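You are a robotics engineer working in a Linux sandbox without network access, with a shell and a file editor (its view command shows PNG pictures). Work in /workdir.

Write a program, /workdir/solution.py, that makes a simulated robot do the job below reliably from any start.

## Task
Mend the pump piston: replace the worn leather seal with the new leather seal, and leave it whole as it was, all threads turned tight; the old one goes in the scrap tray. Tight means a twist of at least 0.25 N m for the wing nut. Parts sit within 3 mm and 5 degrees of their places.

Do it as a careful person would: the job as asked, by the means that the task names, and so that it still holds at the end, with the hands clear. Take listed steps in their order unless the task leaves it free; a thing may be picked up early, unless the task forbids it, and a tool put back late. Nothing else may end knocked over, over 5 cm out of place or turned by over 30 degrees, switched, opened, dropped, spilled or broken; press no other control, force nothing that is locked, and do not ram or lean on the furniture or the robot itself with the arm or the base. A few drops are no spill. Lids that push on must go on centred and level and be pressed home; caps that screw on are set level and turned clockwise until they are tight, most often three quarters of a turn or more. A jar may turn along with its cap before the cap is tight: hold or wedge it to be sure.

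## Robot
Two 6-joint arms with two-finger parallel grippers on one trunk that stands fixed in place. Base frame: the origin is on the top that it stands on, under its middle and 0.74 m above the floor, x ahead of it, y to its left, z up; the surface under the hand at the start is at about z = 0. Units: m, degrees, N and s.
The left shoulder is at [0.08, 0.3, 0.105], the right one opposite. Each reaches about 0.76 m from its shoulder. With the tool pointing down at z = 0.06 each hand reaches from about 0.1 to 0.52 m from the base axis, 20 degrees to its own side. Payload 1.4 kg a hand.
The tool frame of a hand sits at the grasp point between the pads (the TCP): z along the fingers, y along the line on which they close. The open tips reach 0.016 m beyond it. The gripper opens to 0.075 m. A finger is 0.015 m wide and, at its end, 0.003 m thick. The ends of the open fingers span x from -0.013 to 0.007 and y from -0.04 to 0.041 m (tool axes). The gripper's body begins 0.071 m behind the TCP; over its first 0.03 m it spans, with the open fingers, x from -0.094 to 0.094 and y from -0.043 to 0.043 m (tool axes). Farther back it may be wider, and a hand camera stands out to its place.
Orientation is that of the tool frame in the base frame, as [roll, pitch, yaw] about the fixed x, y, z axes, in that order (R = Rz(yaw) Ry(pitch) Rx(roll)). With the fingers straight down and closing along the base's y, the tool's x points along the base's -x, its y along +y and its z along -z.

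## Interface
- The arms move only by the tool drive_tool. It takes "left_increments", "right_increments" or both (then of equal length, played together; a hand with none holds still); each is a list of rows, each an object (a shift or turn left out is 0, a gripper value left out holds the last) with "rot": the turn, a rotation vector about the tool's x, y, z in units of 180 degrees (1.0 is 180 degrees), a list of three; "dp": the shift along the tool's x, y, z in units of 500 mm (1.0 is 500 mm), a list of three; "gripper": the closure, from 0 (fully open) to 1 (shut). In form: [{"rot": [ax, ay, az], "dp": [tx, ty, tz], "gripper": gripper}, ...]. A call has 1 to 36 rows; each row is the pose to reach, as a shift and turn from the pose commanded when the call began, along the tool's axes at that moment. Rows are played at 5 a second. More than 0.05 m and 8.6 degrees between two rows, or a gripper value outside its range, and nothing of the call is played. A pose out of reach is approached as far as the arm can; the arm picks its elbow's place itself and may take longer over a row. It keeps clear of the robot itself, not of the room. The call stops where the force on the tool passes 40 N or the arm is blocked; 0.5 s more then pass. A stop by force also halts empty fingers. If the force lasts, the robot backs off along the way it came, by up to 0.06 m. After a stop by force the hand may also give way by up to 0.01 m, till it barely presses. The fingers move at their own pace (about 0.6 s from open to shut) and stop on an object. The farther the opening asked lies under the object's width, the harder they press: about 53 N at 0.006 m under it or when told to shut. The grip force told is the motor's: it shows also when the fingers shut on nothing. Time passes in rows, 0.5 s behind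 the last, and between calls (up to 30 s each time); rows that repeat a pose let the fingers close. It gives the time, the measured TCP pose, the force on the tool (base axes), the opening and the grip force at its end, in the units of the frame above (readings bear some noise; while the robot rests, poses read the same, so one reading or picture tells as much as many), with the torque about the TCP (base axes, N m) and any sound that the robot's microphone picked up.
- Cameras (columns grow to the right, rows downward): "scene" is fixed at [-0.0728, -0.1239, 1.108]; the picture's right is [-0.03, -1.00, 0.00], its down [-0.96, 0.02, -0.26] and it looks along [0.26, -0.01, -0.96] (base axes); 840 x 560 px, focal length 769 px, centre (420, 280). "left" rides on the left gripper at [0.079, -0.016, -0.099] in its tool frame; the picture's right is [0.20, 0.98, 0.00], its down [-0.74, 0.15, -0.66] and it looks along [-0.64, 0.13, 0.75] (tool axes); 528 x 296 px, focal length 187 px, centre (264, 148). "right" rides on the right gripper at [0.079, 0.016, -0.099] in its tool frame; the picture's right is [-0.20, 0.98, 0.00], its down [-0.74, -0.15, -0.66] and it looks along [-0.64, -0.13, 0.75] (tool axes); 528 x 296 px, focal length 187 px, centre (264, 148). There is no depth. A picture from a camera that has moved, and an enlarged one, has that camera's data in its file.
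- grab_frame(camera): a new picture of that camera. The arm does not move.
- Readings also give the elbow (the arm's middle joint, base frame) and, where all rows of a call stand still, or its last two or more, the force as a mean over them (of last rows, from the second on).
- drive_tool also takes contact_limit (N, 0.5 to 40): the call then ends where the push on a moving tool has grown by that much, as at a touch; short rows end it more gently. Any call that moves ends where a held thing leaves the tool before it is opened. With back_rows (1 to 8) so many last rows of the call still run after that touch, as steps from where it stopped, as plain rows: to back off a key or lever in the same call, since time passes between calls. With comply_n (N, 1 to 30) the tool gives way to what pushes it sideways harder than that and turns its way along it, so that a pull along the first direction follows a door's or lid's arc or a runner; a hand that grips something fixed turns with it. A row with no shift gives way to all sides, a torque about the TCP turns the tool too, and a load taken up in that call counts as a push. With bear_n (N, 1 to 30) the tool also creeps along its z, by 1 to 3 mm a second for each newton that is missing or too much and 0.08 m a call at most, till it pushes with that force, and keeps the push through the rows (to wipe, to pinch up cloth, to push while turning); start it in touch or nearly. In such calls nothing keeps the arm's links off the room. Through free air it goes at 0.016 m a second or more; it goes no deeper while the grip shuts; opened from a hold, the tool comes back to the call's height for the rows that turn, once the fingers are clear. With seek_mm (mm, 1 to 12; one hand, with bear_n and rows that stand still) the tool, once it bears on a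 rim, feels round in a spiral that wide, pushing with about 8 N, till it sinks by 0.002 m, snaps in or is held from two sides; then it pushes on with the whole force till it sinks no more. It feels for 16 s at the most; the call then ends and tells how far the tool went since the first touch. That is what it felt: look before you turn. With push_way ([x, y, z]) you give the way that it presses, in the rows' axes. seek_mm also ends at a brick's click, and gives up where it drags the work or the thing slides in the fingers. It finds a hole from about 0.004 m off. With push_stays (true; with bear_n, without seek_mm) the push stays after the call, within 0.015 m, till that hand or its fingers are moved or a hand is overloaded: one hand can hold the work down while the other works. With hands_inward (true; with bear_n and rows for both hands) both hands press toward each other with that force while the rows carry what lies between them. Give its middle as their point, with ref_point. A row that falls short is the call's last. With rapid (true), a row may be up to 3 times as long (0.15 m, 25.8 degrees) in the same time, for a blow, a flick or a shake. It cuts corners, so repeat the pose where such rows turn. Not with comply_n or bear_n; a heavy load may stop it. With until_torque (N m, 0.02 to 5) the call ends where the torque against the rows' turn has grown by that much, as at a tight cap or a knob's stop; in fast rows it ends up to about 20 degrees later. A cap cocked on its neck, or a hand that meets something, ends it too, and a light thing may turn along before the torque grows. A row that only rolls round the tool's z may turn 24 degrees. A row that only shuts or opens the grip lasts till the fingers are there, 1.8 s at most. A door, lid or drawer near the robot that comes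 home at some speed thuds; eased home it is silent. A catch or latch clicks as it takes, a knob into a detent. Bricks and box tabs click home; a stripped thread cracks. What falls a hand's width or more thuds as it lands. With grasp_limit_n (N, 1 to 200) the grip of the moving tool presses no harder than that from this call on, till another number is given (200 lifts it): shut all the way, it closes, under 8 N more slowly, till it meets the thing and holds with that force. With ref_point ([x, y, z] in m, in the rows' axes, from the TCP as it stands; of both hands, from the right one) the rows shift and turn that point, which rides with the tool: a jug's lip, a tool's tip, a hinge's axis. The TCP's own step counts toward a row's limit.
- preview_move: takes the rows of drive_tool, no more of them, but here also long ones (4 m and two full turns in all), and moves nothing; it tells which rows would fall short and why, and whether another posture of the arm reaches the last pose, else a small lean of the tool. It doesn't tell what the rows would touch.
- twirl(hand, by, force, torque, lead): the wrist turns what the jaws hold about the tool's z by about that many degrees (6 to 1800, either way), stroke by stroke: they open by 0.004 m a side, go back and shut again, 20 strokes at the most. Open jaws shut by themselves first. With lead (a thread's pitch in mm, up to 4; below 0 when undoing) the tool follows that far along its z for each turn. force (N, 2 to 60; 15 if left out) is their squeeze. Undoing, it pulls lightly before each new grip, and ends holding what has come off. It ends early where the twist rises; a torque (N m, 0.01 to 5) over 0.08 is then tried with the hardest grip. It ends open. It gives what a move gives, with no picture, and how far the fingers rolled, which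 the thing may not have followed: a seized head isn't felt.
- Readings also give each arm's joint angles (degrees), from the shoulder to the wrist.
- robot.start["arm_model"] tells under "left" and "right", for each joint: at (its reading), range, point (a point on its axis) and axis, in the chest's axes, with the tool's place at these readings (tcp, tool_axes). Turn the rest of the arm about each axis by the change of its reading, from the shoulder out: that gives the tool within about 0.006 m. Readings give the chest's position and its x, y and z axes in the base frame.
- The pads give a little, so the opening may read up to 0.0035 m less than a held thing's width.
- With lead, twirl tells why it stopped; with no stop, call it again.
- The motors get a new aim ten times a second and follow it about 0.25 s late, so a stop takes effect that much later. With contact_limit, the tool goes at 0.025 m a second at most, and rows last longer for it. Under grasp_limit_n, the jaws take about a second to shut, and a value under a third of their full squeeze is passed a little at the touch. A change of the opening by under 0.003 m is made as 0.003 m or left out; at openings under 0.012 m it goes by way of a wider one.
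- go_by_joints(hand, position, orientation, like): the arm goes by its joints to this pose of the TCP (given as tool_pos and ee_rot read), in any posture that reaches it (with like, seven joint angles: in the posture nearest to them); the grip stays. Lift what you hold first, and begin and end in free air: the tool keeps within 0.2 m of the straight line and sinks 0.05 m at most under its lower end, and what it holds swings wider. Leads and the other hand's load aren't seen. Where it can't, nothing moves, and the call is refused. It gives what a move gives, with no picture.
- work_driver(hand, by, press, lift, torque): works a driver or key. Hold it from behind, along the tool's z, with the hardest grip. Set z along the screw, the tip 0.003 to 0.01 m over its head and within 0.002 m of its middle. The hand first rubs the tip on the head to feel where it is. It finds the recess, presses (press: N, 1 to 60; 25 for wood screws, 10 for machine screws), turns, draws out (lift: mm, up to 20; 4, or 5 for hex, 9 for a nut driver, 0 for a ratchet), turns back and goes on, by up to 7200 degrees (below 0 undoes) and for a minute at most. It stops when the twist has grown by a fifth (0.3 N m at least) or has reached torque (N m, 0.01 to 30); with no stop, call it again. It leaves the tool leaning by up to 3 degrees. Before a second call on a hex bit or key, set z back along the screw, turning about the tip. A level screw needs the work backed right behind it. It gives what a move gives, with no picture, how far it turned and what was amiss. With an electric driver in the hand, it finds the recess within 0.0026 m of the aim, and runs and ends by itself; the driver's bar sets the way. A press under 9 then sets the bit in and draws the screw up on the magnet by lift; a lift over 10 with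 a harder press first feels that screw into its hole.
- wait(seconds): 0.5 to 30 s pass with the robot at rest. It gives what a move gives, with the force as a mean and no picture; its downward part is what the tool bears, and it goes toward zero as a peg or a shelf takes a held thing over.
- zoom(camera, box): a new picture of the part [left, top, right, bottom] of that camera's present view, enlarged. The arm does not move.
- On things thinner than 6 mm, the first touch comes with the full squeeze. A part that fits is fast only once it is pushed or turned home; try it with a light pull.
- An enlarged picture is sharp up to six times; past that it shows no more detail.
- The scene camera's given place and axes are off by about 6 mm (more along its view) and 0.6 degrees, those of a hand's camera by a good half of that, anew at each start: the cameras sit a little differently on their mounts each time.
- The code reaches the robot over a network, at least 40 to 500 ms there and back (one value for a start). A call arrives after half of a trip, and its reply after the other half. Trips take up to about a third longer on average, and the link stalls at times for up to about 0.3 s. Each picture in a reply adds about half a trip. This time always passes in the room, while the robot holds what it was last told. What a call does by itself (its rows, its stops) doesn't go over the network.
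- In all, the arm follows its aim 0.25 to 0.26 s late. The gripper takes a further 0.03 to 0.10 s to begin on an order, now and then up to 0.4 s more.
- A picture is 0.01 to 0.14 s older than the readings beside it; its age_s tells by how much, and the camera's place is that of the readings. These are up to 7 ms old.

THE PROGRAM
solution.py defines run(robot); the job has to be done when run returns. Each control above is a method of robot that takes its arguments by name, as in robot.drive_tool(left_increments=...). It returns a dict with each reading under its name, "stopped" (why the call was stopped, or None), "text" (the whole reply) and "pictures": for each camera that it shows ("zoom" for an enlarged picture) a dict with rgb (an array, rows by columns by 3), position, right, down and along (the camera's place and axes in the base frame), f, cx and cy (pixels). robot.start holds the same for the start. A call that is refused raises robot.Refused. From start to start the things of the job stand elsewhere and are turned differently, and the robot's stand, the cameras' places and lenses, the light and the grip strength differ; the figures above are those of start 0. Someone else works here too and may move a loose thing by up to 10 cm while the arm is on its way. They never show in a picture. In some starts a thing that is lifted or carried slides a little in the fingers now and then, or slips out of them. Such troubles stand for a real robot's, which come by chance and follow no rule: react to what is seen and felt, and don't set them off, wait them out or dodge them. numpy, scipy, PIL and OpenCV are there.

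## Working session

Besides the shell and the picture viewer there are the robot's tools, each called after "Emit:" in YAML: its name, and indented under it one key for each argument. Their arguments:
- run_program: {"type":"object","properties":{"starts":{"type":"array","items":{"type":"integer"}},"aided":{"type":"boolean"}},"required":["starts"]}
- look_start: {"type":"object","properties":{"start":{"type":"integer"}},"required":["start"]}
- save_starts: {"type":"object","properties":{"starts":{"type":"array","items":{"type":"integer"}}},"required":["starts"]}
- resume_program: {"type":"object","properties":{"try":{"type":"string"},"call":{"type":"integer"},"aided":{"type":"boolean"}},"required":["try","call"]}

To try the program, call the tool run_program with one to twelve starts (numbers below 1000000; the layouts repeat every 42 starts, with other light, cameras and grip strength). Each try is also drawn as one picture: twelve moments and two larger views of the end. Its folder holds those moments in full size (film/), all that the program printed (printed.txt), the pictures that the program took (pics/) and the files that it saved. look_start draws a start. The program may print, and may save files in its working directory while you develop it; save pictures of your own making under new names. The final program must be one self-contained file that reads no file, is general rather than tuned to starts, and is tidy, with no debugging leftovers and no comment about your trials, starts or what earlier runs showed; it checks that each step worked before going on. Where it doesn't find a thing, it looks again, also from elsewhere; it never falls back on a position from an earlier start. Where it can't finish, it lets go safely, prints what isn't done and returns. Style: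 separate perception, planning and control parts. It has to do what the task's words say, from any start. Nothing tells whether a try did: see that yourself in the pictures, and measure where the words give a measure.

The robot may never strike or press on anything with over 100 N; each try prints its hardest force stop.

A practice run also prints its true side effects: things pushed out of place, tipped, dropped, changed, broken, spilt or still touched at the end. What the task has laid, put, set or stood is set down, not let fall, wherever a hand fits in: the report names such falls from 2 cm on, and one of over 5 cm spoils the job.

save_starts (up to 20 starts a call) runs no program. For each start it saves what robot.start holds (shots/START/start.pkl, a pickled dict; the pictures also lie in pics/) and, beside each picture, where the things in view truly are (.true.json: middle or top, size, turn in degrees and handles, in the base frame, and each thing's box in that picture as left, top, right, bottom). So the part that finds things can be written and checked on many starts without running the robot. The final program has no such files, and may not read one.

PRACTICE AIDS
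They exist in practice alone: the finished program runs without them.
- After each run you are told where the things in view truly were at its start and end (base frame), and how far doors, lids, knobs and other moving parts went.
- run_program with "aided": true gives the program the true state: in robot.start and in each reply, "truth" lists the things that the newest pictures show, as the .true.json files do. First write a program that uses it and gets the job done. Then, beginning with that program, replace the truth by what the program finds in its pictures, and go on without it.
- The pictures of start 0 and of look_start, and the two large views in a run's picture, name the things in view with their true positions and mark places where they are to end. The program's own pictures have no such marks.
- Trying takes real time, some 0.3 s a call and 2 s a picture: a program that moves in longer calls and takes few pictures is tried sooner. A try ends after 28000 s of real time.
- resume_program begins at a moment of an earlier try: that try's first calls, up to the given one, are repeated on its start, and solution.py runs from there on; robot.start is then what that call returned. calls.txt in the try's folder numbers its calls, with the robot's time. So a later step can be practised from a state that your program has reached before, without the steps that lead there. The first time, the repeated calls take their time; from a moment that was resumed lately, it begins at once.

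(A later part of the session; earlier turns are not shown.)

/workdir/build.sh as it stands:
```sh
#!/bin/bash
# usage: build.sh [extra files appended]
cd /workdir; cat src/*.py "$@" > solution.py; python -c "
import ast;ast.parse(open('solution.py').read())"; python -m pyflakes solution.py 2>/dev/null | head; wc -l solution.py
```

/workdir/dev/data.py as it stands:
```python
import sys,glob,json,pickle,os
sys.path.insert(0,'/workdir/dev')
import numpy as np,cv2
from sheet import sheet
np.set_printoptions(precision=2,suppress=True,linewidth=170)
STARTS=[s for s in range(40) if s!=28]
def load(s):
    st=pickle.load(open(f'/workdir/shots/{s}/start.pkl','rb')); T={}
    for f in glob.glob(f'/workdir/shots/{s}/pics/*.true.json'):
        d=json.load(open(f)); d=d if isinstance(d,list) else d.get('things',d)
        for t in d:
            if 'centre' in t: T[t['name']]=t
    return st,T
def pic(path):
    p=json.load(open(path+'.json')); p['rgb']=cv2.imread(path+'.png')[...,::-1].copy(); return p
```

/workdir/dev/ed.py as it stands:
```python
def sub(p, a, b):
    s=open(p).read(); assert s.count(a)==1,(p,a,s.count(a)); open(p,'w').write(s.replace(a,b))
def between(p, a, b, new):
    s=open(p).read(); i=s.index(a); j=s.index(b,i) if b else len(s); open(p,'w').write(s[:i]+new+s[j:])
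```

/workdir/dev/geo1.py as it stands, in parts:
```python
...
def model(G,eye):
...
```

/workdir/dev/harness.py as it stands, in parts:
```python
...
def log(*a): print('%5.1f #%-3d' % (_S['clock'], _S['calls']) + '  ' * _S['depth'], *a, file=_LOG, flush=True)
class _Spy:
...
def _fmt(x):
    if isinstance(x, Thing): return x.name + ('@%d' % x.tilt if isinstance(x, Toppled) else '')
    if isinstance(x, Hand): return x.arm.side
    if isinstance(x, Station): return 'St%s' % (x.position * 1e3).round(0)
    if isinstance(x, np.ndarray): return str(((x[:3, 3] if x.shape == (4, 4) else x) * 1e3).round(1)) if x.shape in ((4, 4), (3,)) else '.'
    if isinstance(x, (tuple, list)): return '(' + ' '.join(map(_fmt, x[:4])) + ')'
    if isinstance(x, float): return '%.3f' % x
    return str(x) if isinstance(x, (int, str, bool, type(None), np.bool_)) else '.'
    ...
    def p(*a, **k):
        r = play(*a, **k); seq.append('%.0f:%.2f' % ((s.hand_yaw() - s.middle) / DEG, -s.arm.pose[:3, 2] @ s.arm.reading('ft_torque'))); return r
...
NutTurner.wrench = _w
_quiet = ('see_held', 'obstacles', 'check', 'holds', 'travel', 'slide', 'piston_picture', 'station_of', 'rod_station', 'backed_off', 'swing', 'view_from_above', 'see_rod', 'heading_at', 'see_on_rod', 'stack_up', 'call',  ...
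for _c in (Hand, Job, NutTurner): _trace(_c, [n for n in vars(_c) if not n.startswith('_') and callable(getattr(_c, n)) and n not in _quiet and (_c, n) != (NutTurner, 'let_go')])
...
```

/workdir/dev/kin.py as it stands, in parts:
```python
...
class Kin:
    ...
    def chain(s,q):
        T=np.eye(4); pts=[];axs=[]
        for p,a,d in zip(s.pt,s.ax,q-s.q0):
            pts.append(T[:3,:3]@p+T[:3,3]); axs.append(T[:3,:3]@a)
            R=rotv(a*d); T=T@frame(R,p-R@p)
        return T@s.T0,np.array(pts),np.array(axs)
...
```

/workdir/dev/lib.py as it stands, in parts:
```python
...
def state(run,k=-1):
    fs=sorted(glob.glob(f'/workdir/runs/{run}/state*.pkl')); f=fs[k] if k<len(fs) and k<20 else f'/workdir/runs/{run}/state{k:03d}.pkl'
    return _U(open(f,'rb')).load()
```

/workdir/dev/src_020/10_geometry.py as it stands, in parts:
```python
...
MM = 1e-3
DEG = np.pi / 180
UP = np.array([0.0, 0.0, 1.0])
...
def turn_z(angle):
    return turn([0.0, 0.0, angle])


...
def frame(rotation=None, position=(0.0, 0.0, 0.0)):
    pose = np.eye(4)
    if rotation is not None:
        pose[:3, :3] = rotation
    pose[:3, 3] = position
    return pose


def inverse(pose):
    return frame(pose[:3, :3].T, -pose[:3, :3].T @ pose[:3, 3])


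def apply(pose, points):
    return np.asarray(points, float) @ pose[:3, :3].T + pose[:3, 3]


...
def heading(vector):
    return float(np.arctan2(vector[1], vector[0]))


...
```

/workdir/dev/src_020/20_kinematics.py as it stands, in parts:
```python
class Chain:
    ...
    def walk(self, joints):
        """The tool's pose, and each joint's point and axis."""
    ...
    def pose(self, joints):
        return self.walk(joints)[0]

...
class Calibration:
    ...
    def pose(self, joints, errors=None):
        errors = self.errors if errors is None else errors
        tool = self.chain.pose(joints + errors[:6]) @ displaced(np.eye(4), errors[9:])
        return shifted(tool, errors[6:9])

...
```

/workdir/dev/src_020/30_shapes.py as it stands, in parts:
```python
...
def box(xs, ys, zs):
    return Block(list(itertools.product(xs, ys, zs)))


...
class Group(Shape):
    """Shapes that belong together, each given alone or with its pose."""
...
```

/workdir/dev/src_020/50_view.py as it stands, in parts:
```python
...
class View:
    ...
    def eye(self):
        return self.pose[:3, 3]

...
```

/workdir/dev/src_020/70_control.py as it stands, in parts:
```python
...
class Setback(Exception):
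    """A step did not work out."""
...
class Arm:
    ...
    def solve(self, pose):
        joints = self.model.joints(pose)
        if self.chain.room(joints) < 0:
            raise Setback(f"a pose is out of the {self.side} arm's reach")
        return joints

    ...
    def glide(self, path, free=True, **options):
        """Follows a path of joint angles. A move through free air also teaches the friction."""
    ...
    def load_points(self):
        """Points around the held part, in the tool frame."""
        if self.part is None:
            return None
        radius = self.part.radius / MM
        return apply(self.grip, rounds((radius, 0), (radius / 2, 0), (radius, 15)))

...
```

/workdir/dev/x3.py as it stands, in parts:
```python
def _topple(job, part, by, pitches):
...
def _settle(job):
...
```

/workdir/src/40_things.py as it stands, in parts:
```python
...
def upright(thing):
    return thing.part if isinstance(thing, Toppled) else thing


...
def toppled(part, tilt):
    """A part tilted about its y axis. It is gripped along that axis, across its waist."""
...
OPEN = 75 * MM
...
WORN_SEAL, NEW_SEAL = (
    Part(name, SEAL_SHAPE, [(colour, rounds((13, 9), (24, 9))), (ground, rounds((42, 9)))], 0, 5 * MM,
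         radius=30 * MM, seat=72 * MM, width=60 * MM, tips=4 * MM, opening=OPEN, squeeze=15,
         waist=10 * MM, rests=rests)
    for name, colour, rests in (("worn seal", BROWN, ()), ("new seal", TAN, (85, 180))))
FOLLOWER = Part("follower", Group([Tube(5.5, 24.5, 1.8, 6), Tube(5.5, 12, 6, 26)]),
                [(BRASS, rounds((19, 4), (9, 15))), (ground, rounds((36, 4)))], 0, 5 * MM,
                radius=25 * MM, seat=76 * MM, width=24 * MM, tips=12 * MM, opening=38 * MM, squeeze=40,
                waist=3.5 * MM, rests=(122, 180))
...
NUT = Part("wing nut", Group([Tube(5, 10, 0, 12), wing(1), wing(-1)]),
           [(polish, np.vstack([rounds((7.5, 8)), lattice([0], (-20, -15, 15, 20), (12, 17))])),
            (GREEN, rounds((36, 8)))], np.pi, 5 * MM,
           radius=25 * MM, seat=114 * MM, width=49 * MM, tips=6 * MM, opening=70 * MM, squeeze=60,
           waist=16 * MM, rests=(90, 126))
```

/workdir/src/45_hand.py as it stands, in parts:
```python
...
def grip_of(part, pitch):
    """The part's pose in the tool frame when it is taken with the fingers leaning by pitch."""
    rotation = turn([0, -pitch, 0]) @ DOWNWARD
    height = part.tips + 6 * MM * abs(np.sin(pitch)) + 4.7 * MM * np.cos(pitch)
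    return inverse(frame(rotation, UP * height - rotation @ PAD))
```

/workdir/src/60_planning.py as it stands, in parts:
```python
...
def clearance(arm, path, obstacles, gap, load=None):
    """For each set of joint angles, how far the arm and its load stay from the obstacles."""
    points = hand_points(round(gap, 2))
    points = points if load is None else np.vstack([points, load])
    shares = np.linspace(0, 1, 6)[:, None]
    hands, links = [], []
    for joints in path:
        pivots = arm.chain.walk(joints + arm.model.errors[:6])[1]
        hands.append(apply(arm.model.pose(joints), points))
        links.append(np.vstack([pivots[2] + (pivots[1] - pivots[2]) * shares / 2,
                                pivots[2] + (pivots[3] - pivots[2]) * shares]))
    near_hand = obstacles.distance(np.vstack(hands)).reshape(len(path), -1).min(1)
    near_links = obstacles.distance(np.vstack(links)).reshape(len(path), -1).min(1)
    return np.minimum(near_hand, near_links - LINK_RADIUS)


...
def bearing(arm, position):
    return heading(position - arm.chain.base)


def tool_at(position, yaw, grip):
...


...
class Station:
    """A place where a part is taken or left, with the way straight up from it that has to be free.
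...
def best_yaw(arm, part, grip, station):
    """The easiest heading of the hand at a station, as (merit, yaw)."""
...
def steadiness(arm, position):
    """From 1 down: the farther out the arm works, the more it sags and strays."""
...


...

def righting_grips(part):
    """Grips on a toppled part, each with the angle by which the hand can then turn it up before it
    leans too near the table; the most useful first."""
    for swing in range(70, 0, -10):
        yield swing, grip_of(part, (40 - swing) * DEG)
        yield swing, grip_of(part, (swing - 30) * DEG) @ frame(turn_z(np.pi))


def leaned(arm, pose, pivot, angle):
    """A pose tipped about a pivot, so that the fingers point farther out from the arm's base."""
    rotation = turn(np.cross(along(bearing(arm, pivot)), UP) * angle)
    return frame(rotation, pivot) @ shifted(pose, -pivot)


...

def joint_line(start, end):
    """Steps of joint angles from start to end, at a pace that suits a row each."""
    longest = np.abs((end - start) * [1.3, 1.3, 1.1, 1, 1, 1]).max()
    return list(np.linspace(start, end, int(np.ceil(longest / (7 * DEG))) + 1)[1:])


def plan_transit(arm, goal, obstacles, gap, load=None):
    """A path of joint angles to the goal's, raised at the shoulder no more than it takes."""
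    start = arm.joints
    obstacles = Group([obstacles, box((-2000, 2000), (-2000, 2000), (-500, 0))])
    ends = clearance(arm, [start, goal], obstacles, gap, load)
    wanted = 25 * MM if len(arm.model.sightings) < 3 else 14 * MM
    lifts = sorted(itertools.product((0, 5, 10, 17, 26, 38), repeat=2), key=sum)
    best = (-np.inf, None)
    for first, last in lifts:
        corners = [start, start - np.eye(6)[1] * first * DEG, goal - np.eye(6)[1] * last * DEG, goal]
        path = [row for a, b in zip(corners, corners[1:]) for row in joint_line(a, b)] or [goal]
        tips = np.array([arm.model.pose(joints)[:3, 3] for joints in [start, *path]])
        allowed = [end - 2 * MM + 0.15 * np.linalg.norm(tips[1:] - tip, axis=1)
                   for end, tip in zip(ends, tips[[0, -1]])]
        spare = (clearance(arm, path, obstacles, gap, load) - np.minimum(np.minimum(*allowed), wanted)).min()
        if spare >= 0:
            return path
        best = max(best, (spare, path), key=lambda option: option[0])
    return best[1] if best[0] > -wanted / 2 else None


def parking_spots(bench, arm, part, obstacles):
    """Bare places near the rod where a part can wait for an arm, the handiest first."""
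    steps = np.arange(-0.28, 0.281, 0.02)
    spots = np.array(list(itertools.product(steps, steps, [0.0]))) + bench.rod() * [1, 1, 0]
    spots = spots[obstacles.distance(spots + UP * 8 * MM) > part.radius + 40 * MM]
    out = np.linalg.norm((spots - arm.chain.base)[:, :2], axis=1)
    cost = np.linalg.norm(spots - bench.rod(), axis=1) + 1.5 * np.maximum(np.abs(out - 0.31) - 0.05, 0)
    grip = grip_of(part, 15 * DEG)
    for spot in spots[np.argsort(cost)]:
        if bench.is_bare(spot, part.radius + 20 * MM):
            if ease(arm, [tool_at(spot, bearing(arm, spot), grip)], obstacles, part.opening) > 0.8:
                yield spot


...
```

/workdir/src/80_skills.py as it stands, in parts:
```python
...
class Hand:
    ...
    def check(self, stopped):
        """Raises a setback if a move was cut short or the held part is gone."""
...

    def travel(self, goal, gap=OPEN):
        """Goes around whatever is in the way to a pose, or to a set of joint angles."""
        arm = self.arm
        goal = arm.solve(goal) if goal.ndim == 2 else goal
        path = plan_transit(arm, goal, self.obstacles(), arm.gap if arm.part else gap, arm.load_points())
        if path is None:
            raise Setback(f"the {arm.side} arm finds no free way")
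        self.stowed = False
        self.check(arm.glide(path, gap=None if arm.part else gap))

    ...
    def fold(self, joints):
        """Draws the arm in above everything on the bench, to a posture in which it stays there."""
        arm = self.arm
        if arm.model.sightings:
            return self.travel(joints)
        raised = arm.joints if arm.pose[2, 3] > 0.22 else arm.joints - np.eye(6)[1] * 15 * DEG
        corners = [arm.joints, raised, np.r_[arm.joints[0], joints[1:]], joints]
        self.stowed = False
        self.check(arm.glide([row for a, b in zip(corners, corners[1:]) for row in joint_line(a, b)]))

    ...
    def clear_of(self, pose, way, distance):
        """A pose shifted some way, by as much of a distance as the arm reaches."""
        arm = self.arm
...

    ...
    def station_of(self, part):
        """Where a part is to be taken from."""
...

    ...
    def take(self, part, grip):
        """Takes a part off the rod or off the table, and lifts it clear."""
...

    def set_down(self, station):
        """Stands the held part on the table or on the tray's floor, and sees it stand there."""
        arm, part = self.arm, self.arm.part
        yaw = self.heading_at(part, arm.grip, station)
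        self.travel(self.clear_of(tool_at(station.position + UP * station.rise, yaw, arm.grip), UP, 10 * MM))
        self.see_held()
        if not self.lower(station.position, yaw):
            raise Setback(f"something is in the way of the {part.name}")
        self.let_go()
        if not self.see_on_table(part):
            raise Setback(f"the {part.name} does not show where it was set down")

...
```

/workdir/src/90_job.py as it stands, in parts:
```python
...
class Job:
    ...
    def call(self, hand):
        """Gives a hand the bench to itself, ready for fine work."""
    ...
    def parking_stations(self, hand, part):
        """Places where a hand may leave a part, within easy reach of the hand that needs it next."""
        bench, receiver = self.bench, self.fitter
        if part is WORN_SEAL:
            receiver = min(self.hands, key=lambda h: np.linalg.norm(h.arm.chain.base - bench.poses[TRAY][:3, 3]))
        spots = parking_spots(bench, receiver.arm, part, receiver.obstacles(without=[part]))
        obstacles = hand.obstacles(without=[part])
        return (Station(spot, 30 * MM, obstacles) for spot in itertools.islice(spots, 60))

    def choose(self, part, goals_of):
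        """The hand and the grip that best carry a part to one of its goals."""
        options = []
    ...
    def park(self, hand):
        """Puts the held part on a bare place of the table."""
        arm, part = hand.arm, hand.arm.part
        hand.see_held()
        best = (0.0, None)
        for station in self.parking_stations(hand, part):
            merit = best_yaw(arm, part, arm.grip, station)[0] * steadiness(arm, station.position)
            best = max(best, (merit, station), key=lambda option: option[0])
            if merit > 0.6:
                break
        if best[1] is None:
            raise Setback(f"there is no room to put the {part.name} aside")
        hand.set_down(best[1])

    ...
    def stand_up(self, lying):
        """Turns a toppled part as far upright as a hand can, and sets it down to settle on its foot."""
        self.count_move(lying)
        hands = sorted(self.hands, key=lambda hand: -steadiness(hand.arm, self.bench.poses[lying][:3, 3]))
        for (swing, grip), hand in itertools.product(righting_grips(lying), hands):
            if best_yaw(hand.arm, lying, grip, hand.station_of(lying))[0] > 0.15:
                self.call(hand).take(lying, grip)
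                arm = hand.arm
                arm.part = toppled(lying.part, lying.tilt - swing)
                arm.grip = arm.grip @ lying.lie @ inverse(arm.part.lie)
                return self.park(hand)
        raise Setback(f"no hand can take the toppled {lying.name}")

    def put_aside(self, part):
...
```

```bash
cd /workdir && cat dev/ed.py && cat > dev/t.py <<'EOF'
import sys; sys.path.insert(0,'dev')
from ed import *
between('src/60_planning.py', 'def plan_transit(', 'def parking_spots(', '''def routes(start, goal):
    """Corners of ways between two sets of joint angles, the most direct first: raised at the
    shoulder by more and more, and then also swung aside at the base."""
    swing, lift = np.eye(6)[:2] * [[DEG], [-DEG]]
    for first, last in sorted(itertools.product((0, 5, 10, 17, 26, 38), repeat=2), key=sum):
        yield [start, start + first * lift, goal + last * lift, goal]
    for aside, height in itertools.product((20, -20, 40, -40), (10, 26)):
        first, last = start + height * lift, goal + height * lift
        yield [start, first, first + aside * swing, last + aside * swing, last, goal]


def plan_transit(arm, goal, obstacles, gap, load=None):
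    """A path of joint angles to the goal's that keeps clear of the obstacles, or None."""
    start = arm.joints
    obstacles = Group([obstacles, box((-2000, 2000), (-2000, 2000), (-500, 0))])
    ends = clearance(arm, [start, goal], obstacles, gap, load)
    wanted = 25 * MM if len(arm.model.sightings) < 3 else 14 * MM
    best = (-np.inf, None)
    for corners in routes(start, goal):
        path = joint_path(corners) or [goal]
        tips = np.array([arm.model.pose(joints)[:3, 3] for joints in [start, *path]])
        allowed = [end - 2 * MM + 0.15 * np.linalg.norm(tips[1:] - tip, axis=1)
                   for end, tip in zip(ends, tips[[0, -1]])]
        spare = (clearance(arm, path, obstacles, gap, load) - np.minimum(np.minimum(*allowed), wanted)).min()
        if spare >= 0:
            return path
        best = max(best, (spare, path), key=lambda option: option[0])
    return best[1] if best[0] > -wanted / 2 else None


''')
between('src/60_planning.py', 'def joint_line(', 'def routes(', '''def joint_path(corners):
    """Steps of joint angles from corner to corner, at a pace that suits a row each."""
    path = []
    for start, end in zip(corners, corners[1:]):
        longest = np.abs((end - start) * [1.3, 1.3, 1.1, 1, 1, 1]).max()
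        path.extend(np.linspace(start, end, int(np.ceil(longest / (7 * DEG))) + 1)[1:])
    return path


''')
sub('src/80_skills.py', "self.check(arm.glide([row for a, b in zip(corners, corners[1:]) for row in joint_line(a, b)]))", "self.check(arm.glide(joint_path(corners)))")
sub('src/60_planning.py', '''    for swing in range(70, 0, -10):
        yield swing, grip_of(part, (40 - swing) * DEG)
        yield swing, grip_of(part, (swing - 30) * DEG) @ frame(turn_z(np.pi))''', '''    for swing in range(85, 0, -15):
        yield swing, grip_of(part, (40 - swing) * DEG)
        yield swing, grip_of(part, (swing - 45) * DEG) @ frame(turn_z(np.pi))''')
sub('src/80_skills.py', '''    def travel(self, goal, gap=OPEN):
        """Goes around whatever is in the way to a pose, or to a set of joint angles."""
        arm = self.arm
        goal = arm.solve(goal) if goal.ndim == 2 else goal
        path = plan_transit(arm, goal, self.obstacles(), arm.gap if arm.part else gap, arm.load_points())
        if path is None:
            raise Setback(f"the {arm.side} arm finds no free way")
''', '''    def way_to(self, goal, gap=OPEN):
        """A free path to a pose, or to a set of joint angles; None if there is none."""
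        arm = self.arm
        goal = arm.solve(goal) if goal.ndim == 2 else goal
        return plan_transit(arm, goal, self.obstacles(), arm.gap if arm.part else gap, arm.load_points())

    def travel(self, goal, gap=OPEN):
        arm, path = self.arm, self.way_to(goal, gap)
        if path is None:
            raise Setback(f"the {arm.side} arm finds no free way")
''')
sub('src/80_skills.py', '''    def set_down(self, station):''', '''    def above(self, station, yaw):
        """The pose in which the held part hovers over a station."""
        return self.clear_of(tool_at(station.position + UP * station.rise, yaw, self.arm.grip), UP, 10 * MM)

    def set_down(self, station):''')
sub('src/80_skills.py', "        self.travel(self.clear_of(tool_at(station.position + UP * station.rise, yaw, arm.grip), UP, 10 * MM))\n", "        self.travel(self.above(station, yaw))\n")
sub('src/90_job.py', '''            merit = best_yaw(arm, part, arm.grip, station)[0] * steadiness(arm, station.position)
            best = max(best, (merit, station), key=lambda option: option[0])
            if merit > 0.6:
                break
''', '''            merit, yaw = best_yaw(arm, part, arm.grip, station)
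            merit *= steadiness(arm, station.position)
            if merit > best[0] and hand.way_to(hand.above(station, yaw)) is not None:
                best = merit, station
            if best[0] > 0.6:
                break
''')
sub('src/90_job.py', '''        obstacles = hand.obstacles(without=[part])
        return (Station(spot, 30 * MM, obstacles) for spot in itertools.islice(spots, 60))
''', '''        obstacles = hand.obstacles(without=[part])
        for spot in itertools.islice(spots, 60):
            sideways = [bearing(hand.arm, spot) + side * np.pi / 2 for side in (1, -1)]
            yield Station(spot, 30 * MM, obstacles, sideways if isinstance(part, Toppled) else None)
''')
sub('src/90_job.py', '''"""Places where a hand may leave a part, within easy reach of the hand that needs it next."""''', '''"""Places where a hand may leave a part, within easy reach of the hand that needs it next.

        A part that may topple again is left sideways, because so the wrist can lean either way."""''')
sub('src/90_job.py', "arm.part = toppled(lying.part, lying.tilt - swing)", "arm.part = toppled(lying.part, max(lying.tilt - swing, 0))")
sub('dev/harness.py', "'count_move', ", "'count_move', 'way_to', 'above', ")
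EOF
python dev/t.py; grep -n joint_line src/*.py
cat > dev/t.py <<'EOF'
import sys, time; sys.path.insert(0,'dev')
from lib import *
job = state('022_start32', 241)
h = job.hands[1]; arm = h.arm
part = arm.part
for i, st in enumerate(job.parking_stations(h, part)):
    m, yaw = best_yaw(arm, part, arm.grip, st)
    if m > 0:
        t = time.time(); w = h.way_to(h.above(st, yaw))
        print(i, st.position.round(3), round(m, 2), w and len(w), round(time.time() - t, 1))
EOF
python dev/t.py
```

```text
def sub(p, a, b):
    s=open(p).read(); assert s.count(a)==1,(p,a,s.count(a)); open(p,'w').write(s.replace(a,b))
def between(p, a, b, new):
    s=open(p).read(); i=s.index(a); j=s.index(b,i) if b else len(s); open(p,'w').write(s[:i]+new+s[j:])
10 [0.12 0.09 0.  ] 0.17 22 1.1
12 [ 0.42 -0.05  0.  ] 0.15 20 0.4
13 [ 0.4  -0.07  0.  ] 0.12 18 0.4
15 [ 0.42 -0.07  0.  ] 0.37 18 0.4
17 [ 0.18 -0.19  0.  ] 0.37 12 0.2
18 [ 0.2  -0.19  0.  ] 0.28 12 0.2
```

```bash
cd /workdir && python - <<'EOF'
import sys; sys.path.insert(0,'dev')
from ed import *
between('dev/x3.py', "    log('TOPPLE spacer')", None, '''    _settle(job)
    log('TOPPLE follower'); _topple(job, FOLLOWER, -75, (-35, -30, -25, -20, -15)); 
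    log('FLIP follower'); _topple(job, FOLLOWER, 58, (30, 25, 35, 20, 40, 15)); _settle(job)
    log('TOPPLE seal'); _topple(job, NEW_SEAL, -80, (-40, -35, -30, -25)); _settle(job)
''')
EOF
./build.sh dev/harness.py dev/x3.py; echo 022_start32/state216.pkl > dev/resume.txt
```

```text
2318 solution.py
```

Emit:
resume_program:
  try: "022_start32"
  call: 216

```text
start 32: the program ran to its end; ended at 528 s after 95 calls; force stops 0; side effects: none; picture: runs/023_start32/film.png
truly, at the start (base frame, m): piston body middle [0.31, 0.07, 0.059], turned -90.0 degrees; new leather seal middle [0.331, 0.231, 0.009], turned 112.0 degrees; follower middle [0.31, 0.07, 0.089], turned -90.0 degrees; spacer middle [0.31, 0.07, 0.108], turned -90.0 degrees; wing nut middle [0.31, 0.07, 0.126], turned -90.0 degrees; worn leather seal middle [0.31, 0.07, 0.081], turned -90.0 degrees; scrap tray top [0.34, -0.2, 0.004], turned -90.0 degrees; scrap tray middle [0.34, -0.2, 0.015], turned -90.0 degrees; leaflet middle [0.561, 0.192, 0.133], turned -71.0 degrees; pump barrel middle [0.64, -0.43, 0.108], turned -90.0 degrees; bench oiler middle [0.67, 0.61, 0.086], turned -60.0 degrees
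truly, at the end (base frame, m): piston body middle [0.31, 0.07, 0.059], turned -90.0 degrees; new leather seal middle [0.331, 0.353, 0.009], turned 164.0 degrees; follower middle [0.186, 0.123, 0.013], turned 63.0 degrees; spacer middle [0.192, -0.053, 0.006], turned 161.0 degrees; wing nut middle [0.435, -0.083, 0.012], turned -138.0 degrees; worn leather seal middle [0.31, 0.07, 0.081], turned -90.0 degrees; scrap tray top [0.34, -0.2, 0.004], turned -90.0 degrees; leaflet middle [0.567, 0.189, 0.133], turned -72.0 degrees; scrap tray middle [0.34, -0.2, 0.015], turned -90.0 degrees
Setback: there is no room to put the wing nut aside
Setback: there is no room to put the wing nut aside
Setback: there is no room to put the wing nut aside
Setback: there is no room to put the wing nut aside
Setback: there is no room to put the wing nut aside
Setback: there is no room to put the wing nut aside
Setback: there is no room to put the wing nut aside
```

```bash
cd /workdir && grep -v "glide\|trim\|set_gap\| shut \|stow\|lift\|let_go\|-> True\|match stack\|lower" runs/023_start32/log.txt | cut -c1-150 | head -150
```

```text
368.7 #216 stand_up wing nut@126
374.4 #218   calibrate
381.5 #221     match fingers pic 221 sup 0.94 seen 1.00 at [261.1  11.7 200.1] d [-0.6  0.4 -1.   0.  -0.  -0. ]
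400.2 #231   take wing nut@126 [ 7.1  0.  18.2]
404.6 #232     see_on_table wing nut@126
404.6 #233       match nut pic 233 sup 0.25 seen 1.00 at [158.2  75.7   3. ] d [-2.9 -2.6  2.6  0.4 -0.3  0.3]
404.6 #233       match nut@90 pic 233 sup 0.28 seen 1.00 at [157.7  78.4   3.9] d [-3.4  0.1  3.4  0.3  0.4  2.4]
404.6 #233       match nut@126 pic 233 sup 0.65 seen 1.00 at [160.   82.2   2.1] d [-1.   3.9  1.6  0.4  0.2 -1.3]
404.6 #233     -> wing nut@126
404.6 #233     close_on wing nut@126 [160.   82.2   2.1] -1.843 [ 7.1  0.  18.2]
414.8 #239   park right
414.8 #240       match nut@41 pic 240 sup 0.63 seen 1.00 at [165.5  99.7  45.2] d [-0.1 -0.3  1.   0.5 -0.4  0.5]
414.8 #240     see_held True grip [-9.9  0.  26.4] tilt 85.7 at [165.5  99.7  45.2]
414.8 #240   SETBACK in park there is no room to put the wing nut aside
414.8 #240 retreat
416.4 #241 park right
416.4 #242     match nut@41 pic 242 sup 0.62 seen 1.00 at [165.6  99.3  45.2] d [-0.2 -0.3  0.1  0.2  0.3  0.4]
416.4 #242   see_held True grip [-9.7  0.1 26.1] tilt 85.8 at [165.6  99.3  45.2]
416.4 #242 SETBACK in park there is no room to put the wing nut aside
416.4 #242 retreat
418.0 #243 park right
418.0 #244     match nut@41 pic 244 sup 0.60 seen 1.00 at [165.8  99.6  45.1] d [ 0.3  0.4 -0.1 -0.2 -0.2 -0.6]
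418.0 #244   see_held True grip [-9.9 -0.  26.5] tilt 85.7 at [165.8  99.6  45.1]
418.0 #244 SETBACK in park there is no room to put the wing nut aside
418.0 #244 retreat
419.6 #245 park right
419.6 #246     match nut@41 pic 246 sup 0.64 seen 1.00 at [165.9  99.6  45. ] d [ 0.   0.  -0.1 -0.2 -0.1 -0.2]
419.6 #246   see_held True grip [-9.9 -0.1 26.5] tilt 85.5 at [165.9  99.6  45. ]
419.6 #246 SETBACK in park there is no room to put the wing nut aside
419.6 #246 retreat
421.2 #247 park right
421.2 #248     match nut@41 pic 248 sup 0.67 seen 1.00 at [165.8  99.5  45. ] d [-0.1 -0.1  0.1  0.1 -0.   0.3]
421.2 #248   see_held True grip [-9.9  0.  26.4] tilt 85.6 at [165.8  99.5  45. ]
421.2 #248 SETBACK in park there is no room to put the wing nut aside
421.2 #248 retreat
422.7 #249 park right
422.7 #250     match nut@41 pic 250 sup 0.60 seen 1.00 at [165.7  99.4  44.9] d [ 0.  -0.  -0.   0.   0.2  0.1]
422.7 #250   see_held True grip [-9.8  0.  26.4] tilt 85.6 at [165.7  99.4  44.9]
422.7 #250 SETBACK in park there is no room to put the wing nut aside
422.7 #250 retreat
431.5 #252 pitch -35
444.4 #260 park left
444.4 #261   see_held True grip [ 7.1  0.4 44.9] tilt 74.9 at [325.9 305.7  32.8]
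444.4 #261   set_down St[344. 351.   0.]
449.7 #263     see_held True grip [ 6.8  0.5 45.3] tilt 1.2 at [339.1 349.5  36.3]
454.7 #267 pitch 30
468.1 #274 park left
468.1 #275   see_held True grip [-1.8  0.4 43.4] tilt 57.2 at [357.5 379.3  27.7]
468.1 #275   set_down St[184. 131.   0.]
473.8 #277     see_held True grip [-1.7  0.4 43.5] tilt 0.8 at [187.9 131.7  36.9]
479.2 #281 park right
479.2 #282     match nut@41 pic 282 sup 0.65 seen 1.00 at [  75.8 -512.1  200.8] d [0.  0.1 0.  0.4 0.  0.1]
479.2 #282   see_held True grip [-9.7  0.1 26.4] tilt 74.3 at [  75.8 -512.1  200.8]
479.2 #282 SETBACK in park there is no room to put the wing nut aside
479.2 #282 retreat
480.9 #283 park right
480.9 #284     match nut@41 pic 284 sup 0.67 seen 1.00 at [  75.7 -511.7  201.1] d [-0.   0.4  0.2 -0.5  0.7  0. ]
480.9 #284   see_held True grip [-9.5  0.1 26. ] tilt 74.7 at [  75.7 -511.7  201.1]
480.9 #284   set_down St[404. -69.   0.]
490.7 #287       match nut@41 pic 287 sup 0.75 seen 1.00 at [404.4 -66.3  31. ] d [-0.1  0.3 -0.5  0.8 -0.4 -0.5]
490.7 #287     see_held True grip [-9.7  0.2 26.6] tilt 0.9 at [404.4 -66.3  31. ]
495.3 #290     see_on_table wing nut@41
495.3 #291       match nut pic 291 sup 0.63 seen 1.00 at [420.5 -83.5  -1.4] d [ 14.9 -13.7  -1.5   0.1   0.3  -3.1]
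495.3 #291       match nut@90 pic 291 sup 0.24 seen 0.90 at [425.6 -73.2   1.4] d [20.  -3.4  1.3  0.1 -0.   1.8]
495.3 #291       match nut@126 pic 291 sup 0.23 seen 1.00 at [416.9 -78.4   0.2] d [11.4 -8.6  0.1 -0.1 -0.1 -1.8]
495.3 #291     -> wing nut
495.3 #291 TOPPLE seal
502.1 #292 pitch -40
502.1 #292 take new seal [-6.4  0.  19.8]
504.6 #293   see_on_table new seal
504.6 #294     match seal pic 294 sup 0.87 seen 1.00 at [323.9 233.9   0.4] d [-2.9  1.9  0.4 -0.1  0.2  0. ]
504.6 #294   -> new seal
504.6 #294   close_on new seal [323.9 233.9   0.4] 1.321 [-6.4  0.  19.8]
506.8 #295       !! drive_tool None the left forearm leant on something, up to 8 N
510.2 #298       !! drive_tool None the left forearm leant on something, up to 5 N
516.5 #302 park left
516.5 #303     match seal@80 pic 303 sup 0.83 seen 1.00 at [318.8 205.4  43.8] d [ 0.3 -0.1  0.2  0.4 -1.   0.2]
516.5 #303   see_held True grip [18.   0.1 37.9] tilt 79.7 at [318.8 205.4  43.8]
516.5 #303   set_down St[344. 331.   0.]
521.9 #305       match seal@80 pic 305 sup 0.69 seen 1.00 at [343.7 331.6  40.8] d [ 0.1  0.1 -0.1  0.  -0.4 -0.7]
521.9 #305     see_held True grip [18.  -0.1 38. ] tilt 0.2 at [343.7 331.6  40.8]
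527.4 #308     see_on_table new seal@-80
527.4 #309       match seal pic 309 sup 0.44 seen 1.00 at [329.6 347.    4.5] d [-14.5  17.4   3.9   1.3   0.8  -0. ]
527.4 #309       match seal@85 pic 309 sup 0.15 seen 1.00 at [340.5 308.9  -3.5] d [ -3.6 -20.7  -4.1   0.9   0.2   4. ]
527.4 #309       match seal@180 pic 309 sup 0.28 seen 1.00 at [334.  330.3   0. ] d [-10.1   0.8  -0.5   1.6   0.2   0. ]
527.4 #311       match seal pic 311 sup 0.88 seen 1.00 at [325.9 355.9   0.8] d [-3.2  1.4  0.8  0.6  0.2  0. ]
527.4 #311     -> new seal
527.4 #311 end; real 230 cpu 18
527.4 #311 left errors [ 0.41  0.06 -0.08  1.06  0.95  1.38  0.23  0.23 -0.42 -0.09 -0.06 -0.47 -0.46 -0.13 -0.22] lead [0.62 0.94 1.36 1.48 1.56 1.3 
527.4 #311 right errors [-0.78  0.09  0.12  0.12 -0.65 -1.42 -1.02  0.32 -0.02 -0.23  0.3  -0.01  0.17 -0.64 -0.26] lead [0.36 1.16 1.28 1.31 1.28 1.3
```

```bash
cd /workdir && ls runs | tail -4 && grep -n "pitch -40" -A16 runs/023_start32/log.txt | cut -c1-200; cat > dev/t.py <<'EOF'
import sys, time; sys.path.insert(0,'dev')
from lib import *
job = state('023_start32', -1)
h = job.hands[0]; arm = h.arm
print(np.abs(arm.chain.links), arm.chain.wrist)
pose, pts, axes = arm.chain.walk(arm.chain.rest)
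print(apply(inverse(pose), pts).round(3))
print({t.name: (p[:3,3]*1e3).round() .tolist() + [round(np.degrees(heading(p[:3,0])))] for t, p in job.bench.poses.items()})
EOF
python dev/t.py
```

```text
020_start33
021_start32
022_start32
023_start32
153:502.1 #292 pitch -40
154-502.1 #292 take new seal [-6.4  0.  19.8]
155-504.6 #293   glide l n7 err [2.4 0.3 1.9] q [-0.  -0.8  0.2 -0.9 -0.3  0.1] at [340. 274.  63.] F[-2. -1.  1.] Tz 0.03 gap 75.0/0
156-504.6 #293   see_on_table new seal
157-504.6 #294     match seal pic 294 sup 0.87 seen 1.00 at [323.9 233.9   0.4] d [-2.9  1.9  0.4 -0.1  0.2  0. ]
158-504.6 #294   -> new seal
159-504.6 #294   close_on new seal [323.9 233.9   0.4] 1.321 [-6.4  0.  19.8]
160-506.8 #295       !! drive_tool None the left forearm leant on something, up to 8 N
161-506.8 #295     glide l n5 err [3.  1.2 2.7] q [-0.3 -0.3 -0.3 -0.  -0.4  0.1] at [329. 243.  28.] F[-0. -0.  1.] Tz 0.00 gap 75.0/0
162-508.8 #297     trim True err [-0.   0.5  1. ]
163-510.2 #298       !! drive_tool None the left forearm leant on something, up to 5 N
164-510.2 #298     glide l n2 err [0.9 0.2 2.3] q [-0.  -0.7  0.  -0.1 -0.   0. ] at [327. 242.  22.] F[-3. -1.  1.] Tz 0.00 gap 75.0/0
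165-511.7 #299     glide l n2 err [0.9 0.1 2.4] q [ 0.  -0.7  0.  -0.  -0.   0. ] at [327. 242.  22.] F[-2. -1.  1.] Tz -0.01 gap 75.0/0
166-513.1 #300     glide l n2 err [0.9 0.2 2.4] q [ 0.  -0.6 -0.   0.   0.   0.1] at [327. 242.  22.] F[-2. -1.  2.] Tz -0.01 gap 75.0/0
167-514.7 #301     shut F[1. 1. 0.] Tz -0.03 gap 59.9/12
168-514.7 #301   lift 0.030
169-516.5 #302     glide l n4 err [ 1.3  0.  -1.9] q [ 0.1  0.8 -0.4  0.1 -0.   0.1] at [328. 243.  60.] F[ 4.  2. -1.] Tz 0.00 gap 59.9/12
[0.26 0.25 0.07] [-0.04  0.   -0.17]
[[ 0.34  0.01  0.05]
 [ 0.32  0.01  0.01]
 [ 0.21  0.   -0.23]
 [-0.04 -0.   -0.24]
 [-0.08 -0.   -0.17]
 [-0.04  0.   -0.13]]
{'piston': [304.0, 71.0, 0.0, 180], 'worn seal': [304.0, 71.0, 72.0, 180], 'scrap tray': [334.0, -200.0, 0.0, 0], 'leaflet': [562.0, 198.0, 0.0, 15], 'spacer': [185.0, -54.0, 1.0, -69], 'follower': [178.0, 126.0, 2.0, 37], 'wing nut': [420.0, -83.0, -1.0, 131], 'new seal': [326.0, 356.0, 1.0, 0]}
```

View /workdir/runs/023_start32/film.png

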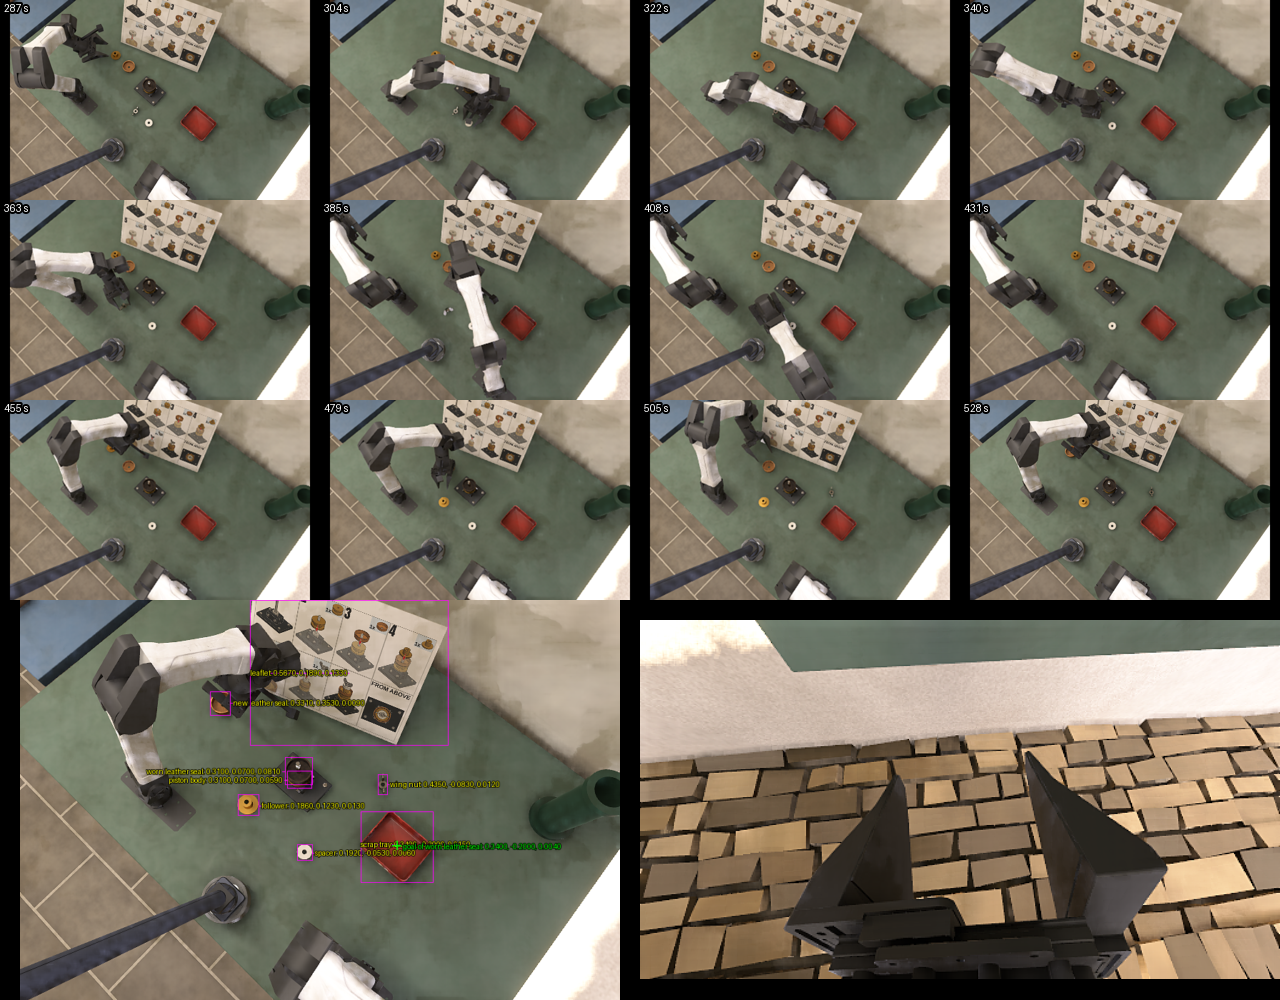

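```bash
cd /workdir && grep "follower" runs/023_start32/log.txt | cut -c1-150; ls runs/023_start32/fit*
```

```text
424.3 #251 STATE ['piston', 'worn seal', 'new seal', 'scrap tray', 'leaflet', 'follower', 'spacer']
424.3 #251 TOPPLE follower
431.5 #252 take follower [-10.1   0.   26.8]
435.8 #254   see_on_table follower
435.8 #255     match follower pic 255 sup 0.81 seen 1.00 at [325.9 327.8   1.5] d [-1.7 -1.5  0.8  0.   0.4  0. ]
435.8 #255   -> follower
435.8 #255   close_on follower [325.9 327.8   1.5] 1.418 [-10.1   0.   26.8]
444.4 #261     match follower@75 pic 261 sup 0.84 seen 0.83 at [325.9 305.7  32.8] d [-0.3 -0.2 -0.5  0.1  0.3 -0.1]
449.7 #263       match follower@75 pic 263 sup 0.89 seen 0.83 at [339.1 349.5  36.3] d [-0.1  0.4 -0.1  0.2  0.1  0. ]
454.7 #266     see_on_table follower@-75
454.7 #267       match follower pic 267 sup 0.90 seen 1.00 at [342.9 374.9   0.6] d [-3.1 25.3  0.7  0.8  0.2 -0. ]
454.7 #267     -> follower
454.7 #267 FLIP follower
454.7 #267 take follower [10.5  0.  27.5]
459.5 #268   see_on_table follower
459.5 #269     match follower pic 269 sup 0.93 seen 1.00 at [343.9 375.1   1.1] d [ 1.   0.2  0.4  0.6 -0.1  0. ]
459.5 #269   -> follower
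459.5 #269   close_on follower [343.9 375.1   1.1] 0.259 [10.5  0.  27.5]
468.1 #275     match follower@58 pic 275 sup 0.89 seen 0.91 at [357.5 379.3  27.7] d [-0.2  0.2 -0.1  0.5 -0.2 -0.2]
473.8 #277       match follower@58 pic 277 sup 0.88 seen 0.91 at [187.9 131.7  36.9] d [-0.1 -0.  -0.  -0.1  0.2 -0. ]
479.2 #280     see_on_table follower@58
479.2 #281       match follower pic 281 sup 0.84 seen 1.00 at [178.2 126.    1.6] d [-7.8 -2.6  1.5  0.1  0.5 -0. ]
479.2 #281     -> follower
495.3 #291 STATE ['piston', 'worn seal', 'new seal', 'scrap tray', 'leaflet', 'spacer', 'follower', 'wing nut']
527.4 #311 STATE ['piston', 'worn seal', 'scrap tray', 'leaflet', 'spacer', 'follower', 'wing nut', 'new seal']
runs/023_start32/fit221.jpg
runs/023_start32/fit223.jpg
runs/023_start32/fit225.jpg
runs/023_start32/fit227.jpg
runs/023_start32/fit229.jpg
runs/023_start32/fit231.jpg
runs/023_start32/fit233.jpg
runs/023_start32/fit240.jpg
runs/023_start32/fit242.jpg
runs/023_start32/fit244.jpg
runs/023_start32/fit246.jpg
runs/023_start32/fit248.jpg
runs/023_start32/fit250.jpg
runs/023_start32/fit255.jpg
runs/023_start32/fit261.jpg
runs/023_start32/fit263.jpg
runs/023_start32/fit267.jpg
runs/023_start32/fit269.jpg
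runs/023_start32/fit275.jpg
runs/023_start32/fit277.jpg
runs/023_start32/fit281.jpg
runs/023_start32/fit282.jpg
runs/023_start32/fit284.jpg
runs/023_start32/fit287.jpg
runs/023_start32/fit291.jpg
runs/023_start32/fit294.jpg
runs/023_start32/fit303.jpg
runs/023_start32/fit305.jpg
runs/023_start32/fit309.jpg
runs/023_start32/fit311.jpg
runs/023_start32/fits.pkl
```

```bash
cd /workdir && cat > dev/t.py <<'EOF'
import sys; sys.path.insert(0,'dev')
from ed import *
sub('src/60_planning.py', '''        links.append(np.vstack([pivots[2] + (pivots[1] - pivots[2]) * shares / 2,
                                pivots[2] + (pivots[3] - pivots[2]) * shares]))''', '''        links.append(np.vstack([pivots[2] + (pivots[1] - pivots[2]) * shares / 2,
                                pivots[2] + (pivots[3] - pivots[2]) * shares, pivots[4]]))''')
between('src/60_planning.py', 'def righting_grips(', 'def leaned(', '''def righting_moves(lying):
    """Ways to turn a toppled part up as far as the hand can lean near the table, the farthest first.

    Each is the grip on it, the form that it has when it is set down, and the same grip on that form."""
    for swing in range(85, 0, -15):
        raised = toppled(lying.part, max(lying.tilt - swing, 0))
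        for grip in (grip_of(lying, (45 - swing) * DEG),
                     grip_of(lying, (swing - 40) * DEG) @ frame(turn_z(np.pi))):
            yield grip, raised, grip @ lying.lie @ inverse(raised.lie)


''')
sub('src/90_job.py', '''        obstacles = hand.obstacles(without=[part])
        for spot in itertools.islice(spots, 60):
            sideways = [bearing(hand.arm, spot) + side * np.pi / 2 for side in (1, -1)]
            yield Station(spot, 30 * MM, obstacles, sideways if isinstance(part, Toppled) else None)
''', '''        obstacles = hand.obstacles(without=[part])
        return (Station(spot, 30 * MM, obstacles) for spot in itertools.islice(spots, 60))
''')
sub('src/90_job.py', '''"""Places where a hand may leave a part, within easy reach of the hand that needs it next.

        A part that may topple again is left sideways, because so the wrist can lean either way."""''', '''"""Places where a hand may leave a part, within easy reach of the hand that needs it next."""''')
between('src/90_job.py', '''        hands = sorted(self.hands, key=lambda hand: -steadiness''', '''        raise Setback(f"no hand can take the toppled''', '''        hands = sorted(self.hands, key=lambda hand: -steadiness(hand.arm, self.bench.poses[lying][:3, 3]))
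        for (grip, raised, raised_grip), hand in itertools.product(righting_moves(lying), hands):
            arm = hand.arm
            if best_yaw(arm, lying, grip, hand.station_of(lying))[0] > 0.15 and any(
                    best_yaw(arm, raised, raised_grip, station)[0] > 0.3
                    for station in self.parking_stations(hand, lying)):
                self.call(hand).take(lying, grip)
                arm.part, arm.grip = raised, arm.grip @ inverse(grip) @ raised_grip
                return self.park(hand)
''')
between('dev/x3.py', "    _settle(job)\n    log('TOPPLE follower')", None, '''    log('TOPPLE follower'); _topple(job, FOLLOWER, -80, (-32, -30, -35, -25, -20, -15)); 
    form = next(t for t in job.bench.poses if upright(t) is FOLLOWER)
    log('FLIP follower', _fmt(form)); _topple(job, FOLLOWER, 58, (30, 25, 35, 20, 40, 15)); _settle(job)
    log('TOPPLE nut'); _topple(job, NUT, -60, (-25, -20, -15, -10, -5, 0)); _settle(job)
''')
EOF
python dev/t.py; ./build.sh dev/harness.py dev/x3.py; ls runs/023_start32/state*; echo 023_start32/state311.pkl > dev/resume.txt
```

```text
2318 solution.py
runs/023_start32/state216.pkl
runs/023_start32/state241.pkl
runs/023_start32/state243.pkl
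runs/023_start32/state245.pkl
runs/023_start32/state247.pkl
runs/023_start32/state249.pkl
runs/023_start32/state281.pkl
runs/023_start32/state283.pkl
runs/023_start32/state291.pkl
runs/023_start32/state311.pkl
```

Emit:
resume_program:
  try: "023_start32"
  call: 311

```text
start 32: the program crashed; ended at 562 s after 17 calls; force stops 0; side effects: none; picture: runs/024_start32/film.png
truly, at the start (base frame, m): piston body middle [0.31, 0.07, 0.059], turned -90.0 degrees; new leather seal middle [0.331, 0.231, 0.009], turned 112.0 degrees; follower middle [0.31, 0.07, 0.089], turned -90.0 degrees; spacer middle [0.31, 0.07, 0.108], turned -90.0 degrees; wing nut middle [0.31, 0.07, 0.126], turned -90.0 degrees; worn leather seal middle [0.31, 0.07, 0.081], turned -90.0 degrees; scrap tray top [0.34, -0.2, 0.004], turned -90.0 degrees; scrap tray middle [0.34, -0.2, 0.015], turned -90.0 degrees; leaflet middle [0.561, 0.192, 0.133], turned -71.0 degrees; pump barrel middle [0.64, -0.43, 0.108], turned -90.0 degrees; bench oiler middle [0.67, 0.61, 0.086], turned -60.0 degrees
truly, at the end (base frame, m): piston body middle [0.31, 0.07, 0.059], turned -90.0 degrees; new leather seal middle [0.331, 0.353, 0.009], turned 164.0 degrees; follower middle [0.178, 0.065, 0.017], turned -28.0 degrees; spacer middle [0.192, -0.053, 0.006], turned 161.0 degrees; wing nut middle [0.435, -0.083, 0.012], turned -138.0 degrees; worn leather seal middle [0.31, 0.07, 0.081], turned -90.0 degrees; scrap tray top [0.34, -0.2, 0.004], turned -90.0 degrees; scrap tray middle [0.34, -0.2, 0.015], turned -90.0 degrees; leaflet middle [0.567, 0.189, 0.133], turned -72.0 degrees
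Traceback (most recent call last):
  File "solution.py", line 2286, in run
    _G.get('experiment', lambda job, robot: job.work())(job, spy)
    ~~~~~~~~~~~~~~~~~~~~~~~~~~~~~~~~~~~~~~~~~~~~~~~~~~~^^^^^^^^^^
  File "solution.py", line 2317, in experiment
    log('FLIP follower', _fmt(form)); _topple(job, FOLLOWER, 58, (30, 25, 35, 20, 40, 15)); _settle(job)
                                      ~~~~~~~^^^^^^^^^^^^^^^^^^^^^^^^^^^^^^^^^^^^^^^^^^^^^
  File "solution.py", line 2298, in _topple
    hand.take(form, grip_of(form, pitch * DEG))
    ~~~~~~~~~^^^^^^^^^^^^^^^^^^^^^^^^^^^^^^^^^^
  File "solution.py", line 2231, in g
    try: r = f(self, *a, **k)
             ~^^^^^^^^^^^^^^^
  File "solution.py", line 1603, in take
    position, yaw = station.position, self.heading_at(part, grip, station)
                                      ~~~~~~~~~~~~~~~^^^^^^^^^^^^^^^^^^^^^
  File "solution.py", line 1576, in heading_at
    raise Setback(f"the {self.arm.side} hand has no room for the {part.name}")
<run_path>.Setback: the left hand has no room for the follower
```

```bash
cd /workdir && grep -v " glide\| trim\|set_gap\| shut \|stow\| lift\|let_go\|-> True\|match stack\| lower\|see_held" runs/024_start32/log.txt | cut -c1-140 | head -120
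```

```text
528.3 #311 TOPPLE follower
528.3 #311 pitch -32
528.3 #311 take follower [-9.2  0.  27.3]
540.4 #314   see_on_table follower
540.4 #315     match follower pic 315 sup 0.81 seen 1.00 at [179.6 125.9   2.4] d [ 1.5 -0.1  0.8  0.3  0.2 -0. ]
540.4 #315   -> follower
540.4 #315   close_on follower [179.6 125.9   2.4] -1.759 [-9.2  0.  27.3]
550.1 #321 park left
550.1 #322     match follower@80 pic 322 sup 0.83 seen 0.85 at [186.  144.9  34.6] d [ 0.2  0.3 -0.2  0.4  0.4 -0.1]
550.1 #322   set_down St[184.  51.   0.]
556.4 #324       match follower@80 pic 324 sup 0.90 seen 0.85 at [182.9  57.6  31.8] d [ 0.2 -0.1 -0.   0.1 -0.2 -0.1]
561.9 #327     see_on_table follower@-80
561.9 #328       match follower pic 328 sup 0.08 seen 1.00 at [176.8  60.7  -1.9] d [-9.1 13.6 -3.5  0.1  0.4 -0. ]
561.9 #328       match follower@122 pic 328 sup 0.90 seen 1.00 at [175.8  58.7   1.8] d [-10.1  11.6   0.2   0.1   0.1   3.2]
561.9 #328       match follower@180 pic 328 sup 0.24 seen 1.00 at [192.4  47.2   3.3] d [ 6.5  0.   1.7 -0.3 -0.5  0. ]
561.9 #328     -> follower@122
561.9 #328 FLIP follower follower@122
561.9 #328 pitch 15
561.9 #328 take follower@122 [ 6.5  0.  31.4]
561.9 #328 SETBACK in take the left hand has no room for the follower
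561.9 #328 end; real 43 cpu 3
561.9 #328 left errors [ 0.41  0.06 -0.08  1.06  0.95  1.38  0.23  0.23 -0.42 -0.09 -0.06 -0.47 -0.46 -0.13 -0.22] lead [0.64 0.94 1.38 1.84
561.9 #328 right errors [-0.78  0.09  0.12  0.12 -0.65 -1.42 -1.02  0.32 -0.02 -0.23  0.3  -0.01  0.17 -0.64 -0.26] lead [0.36 1.16 1.28 1.3
```

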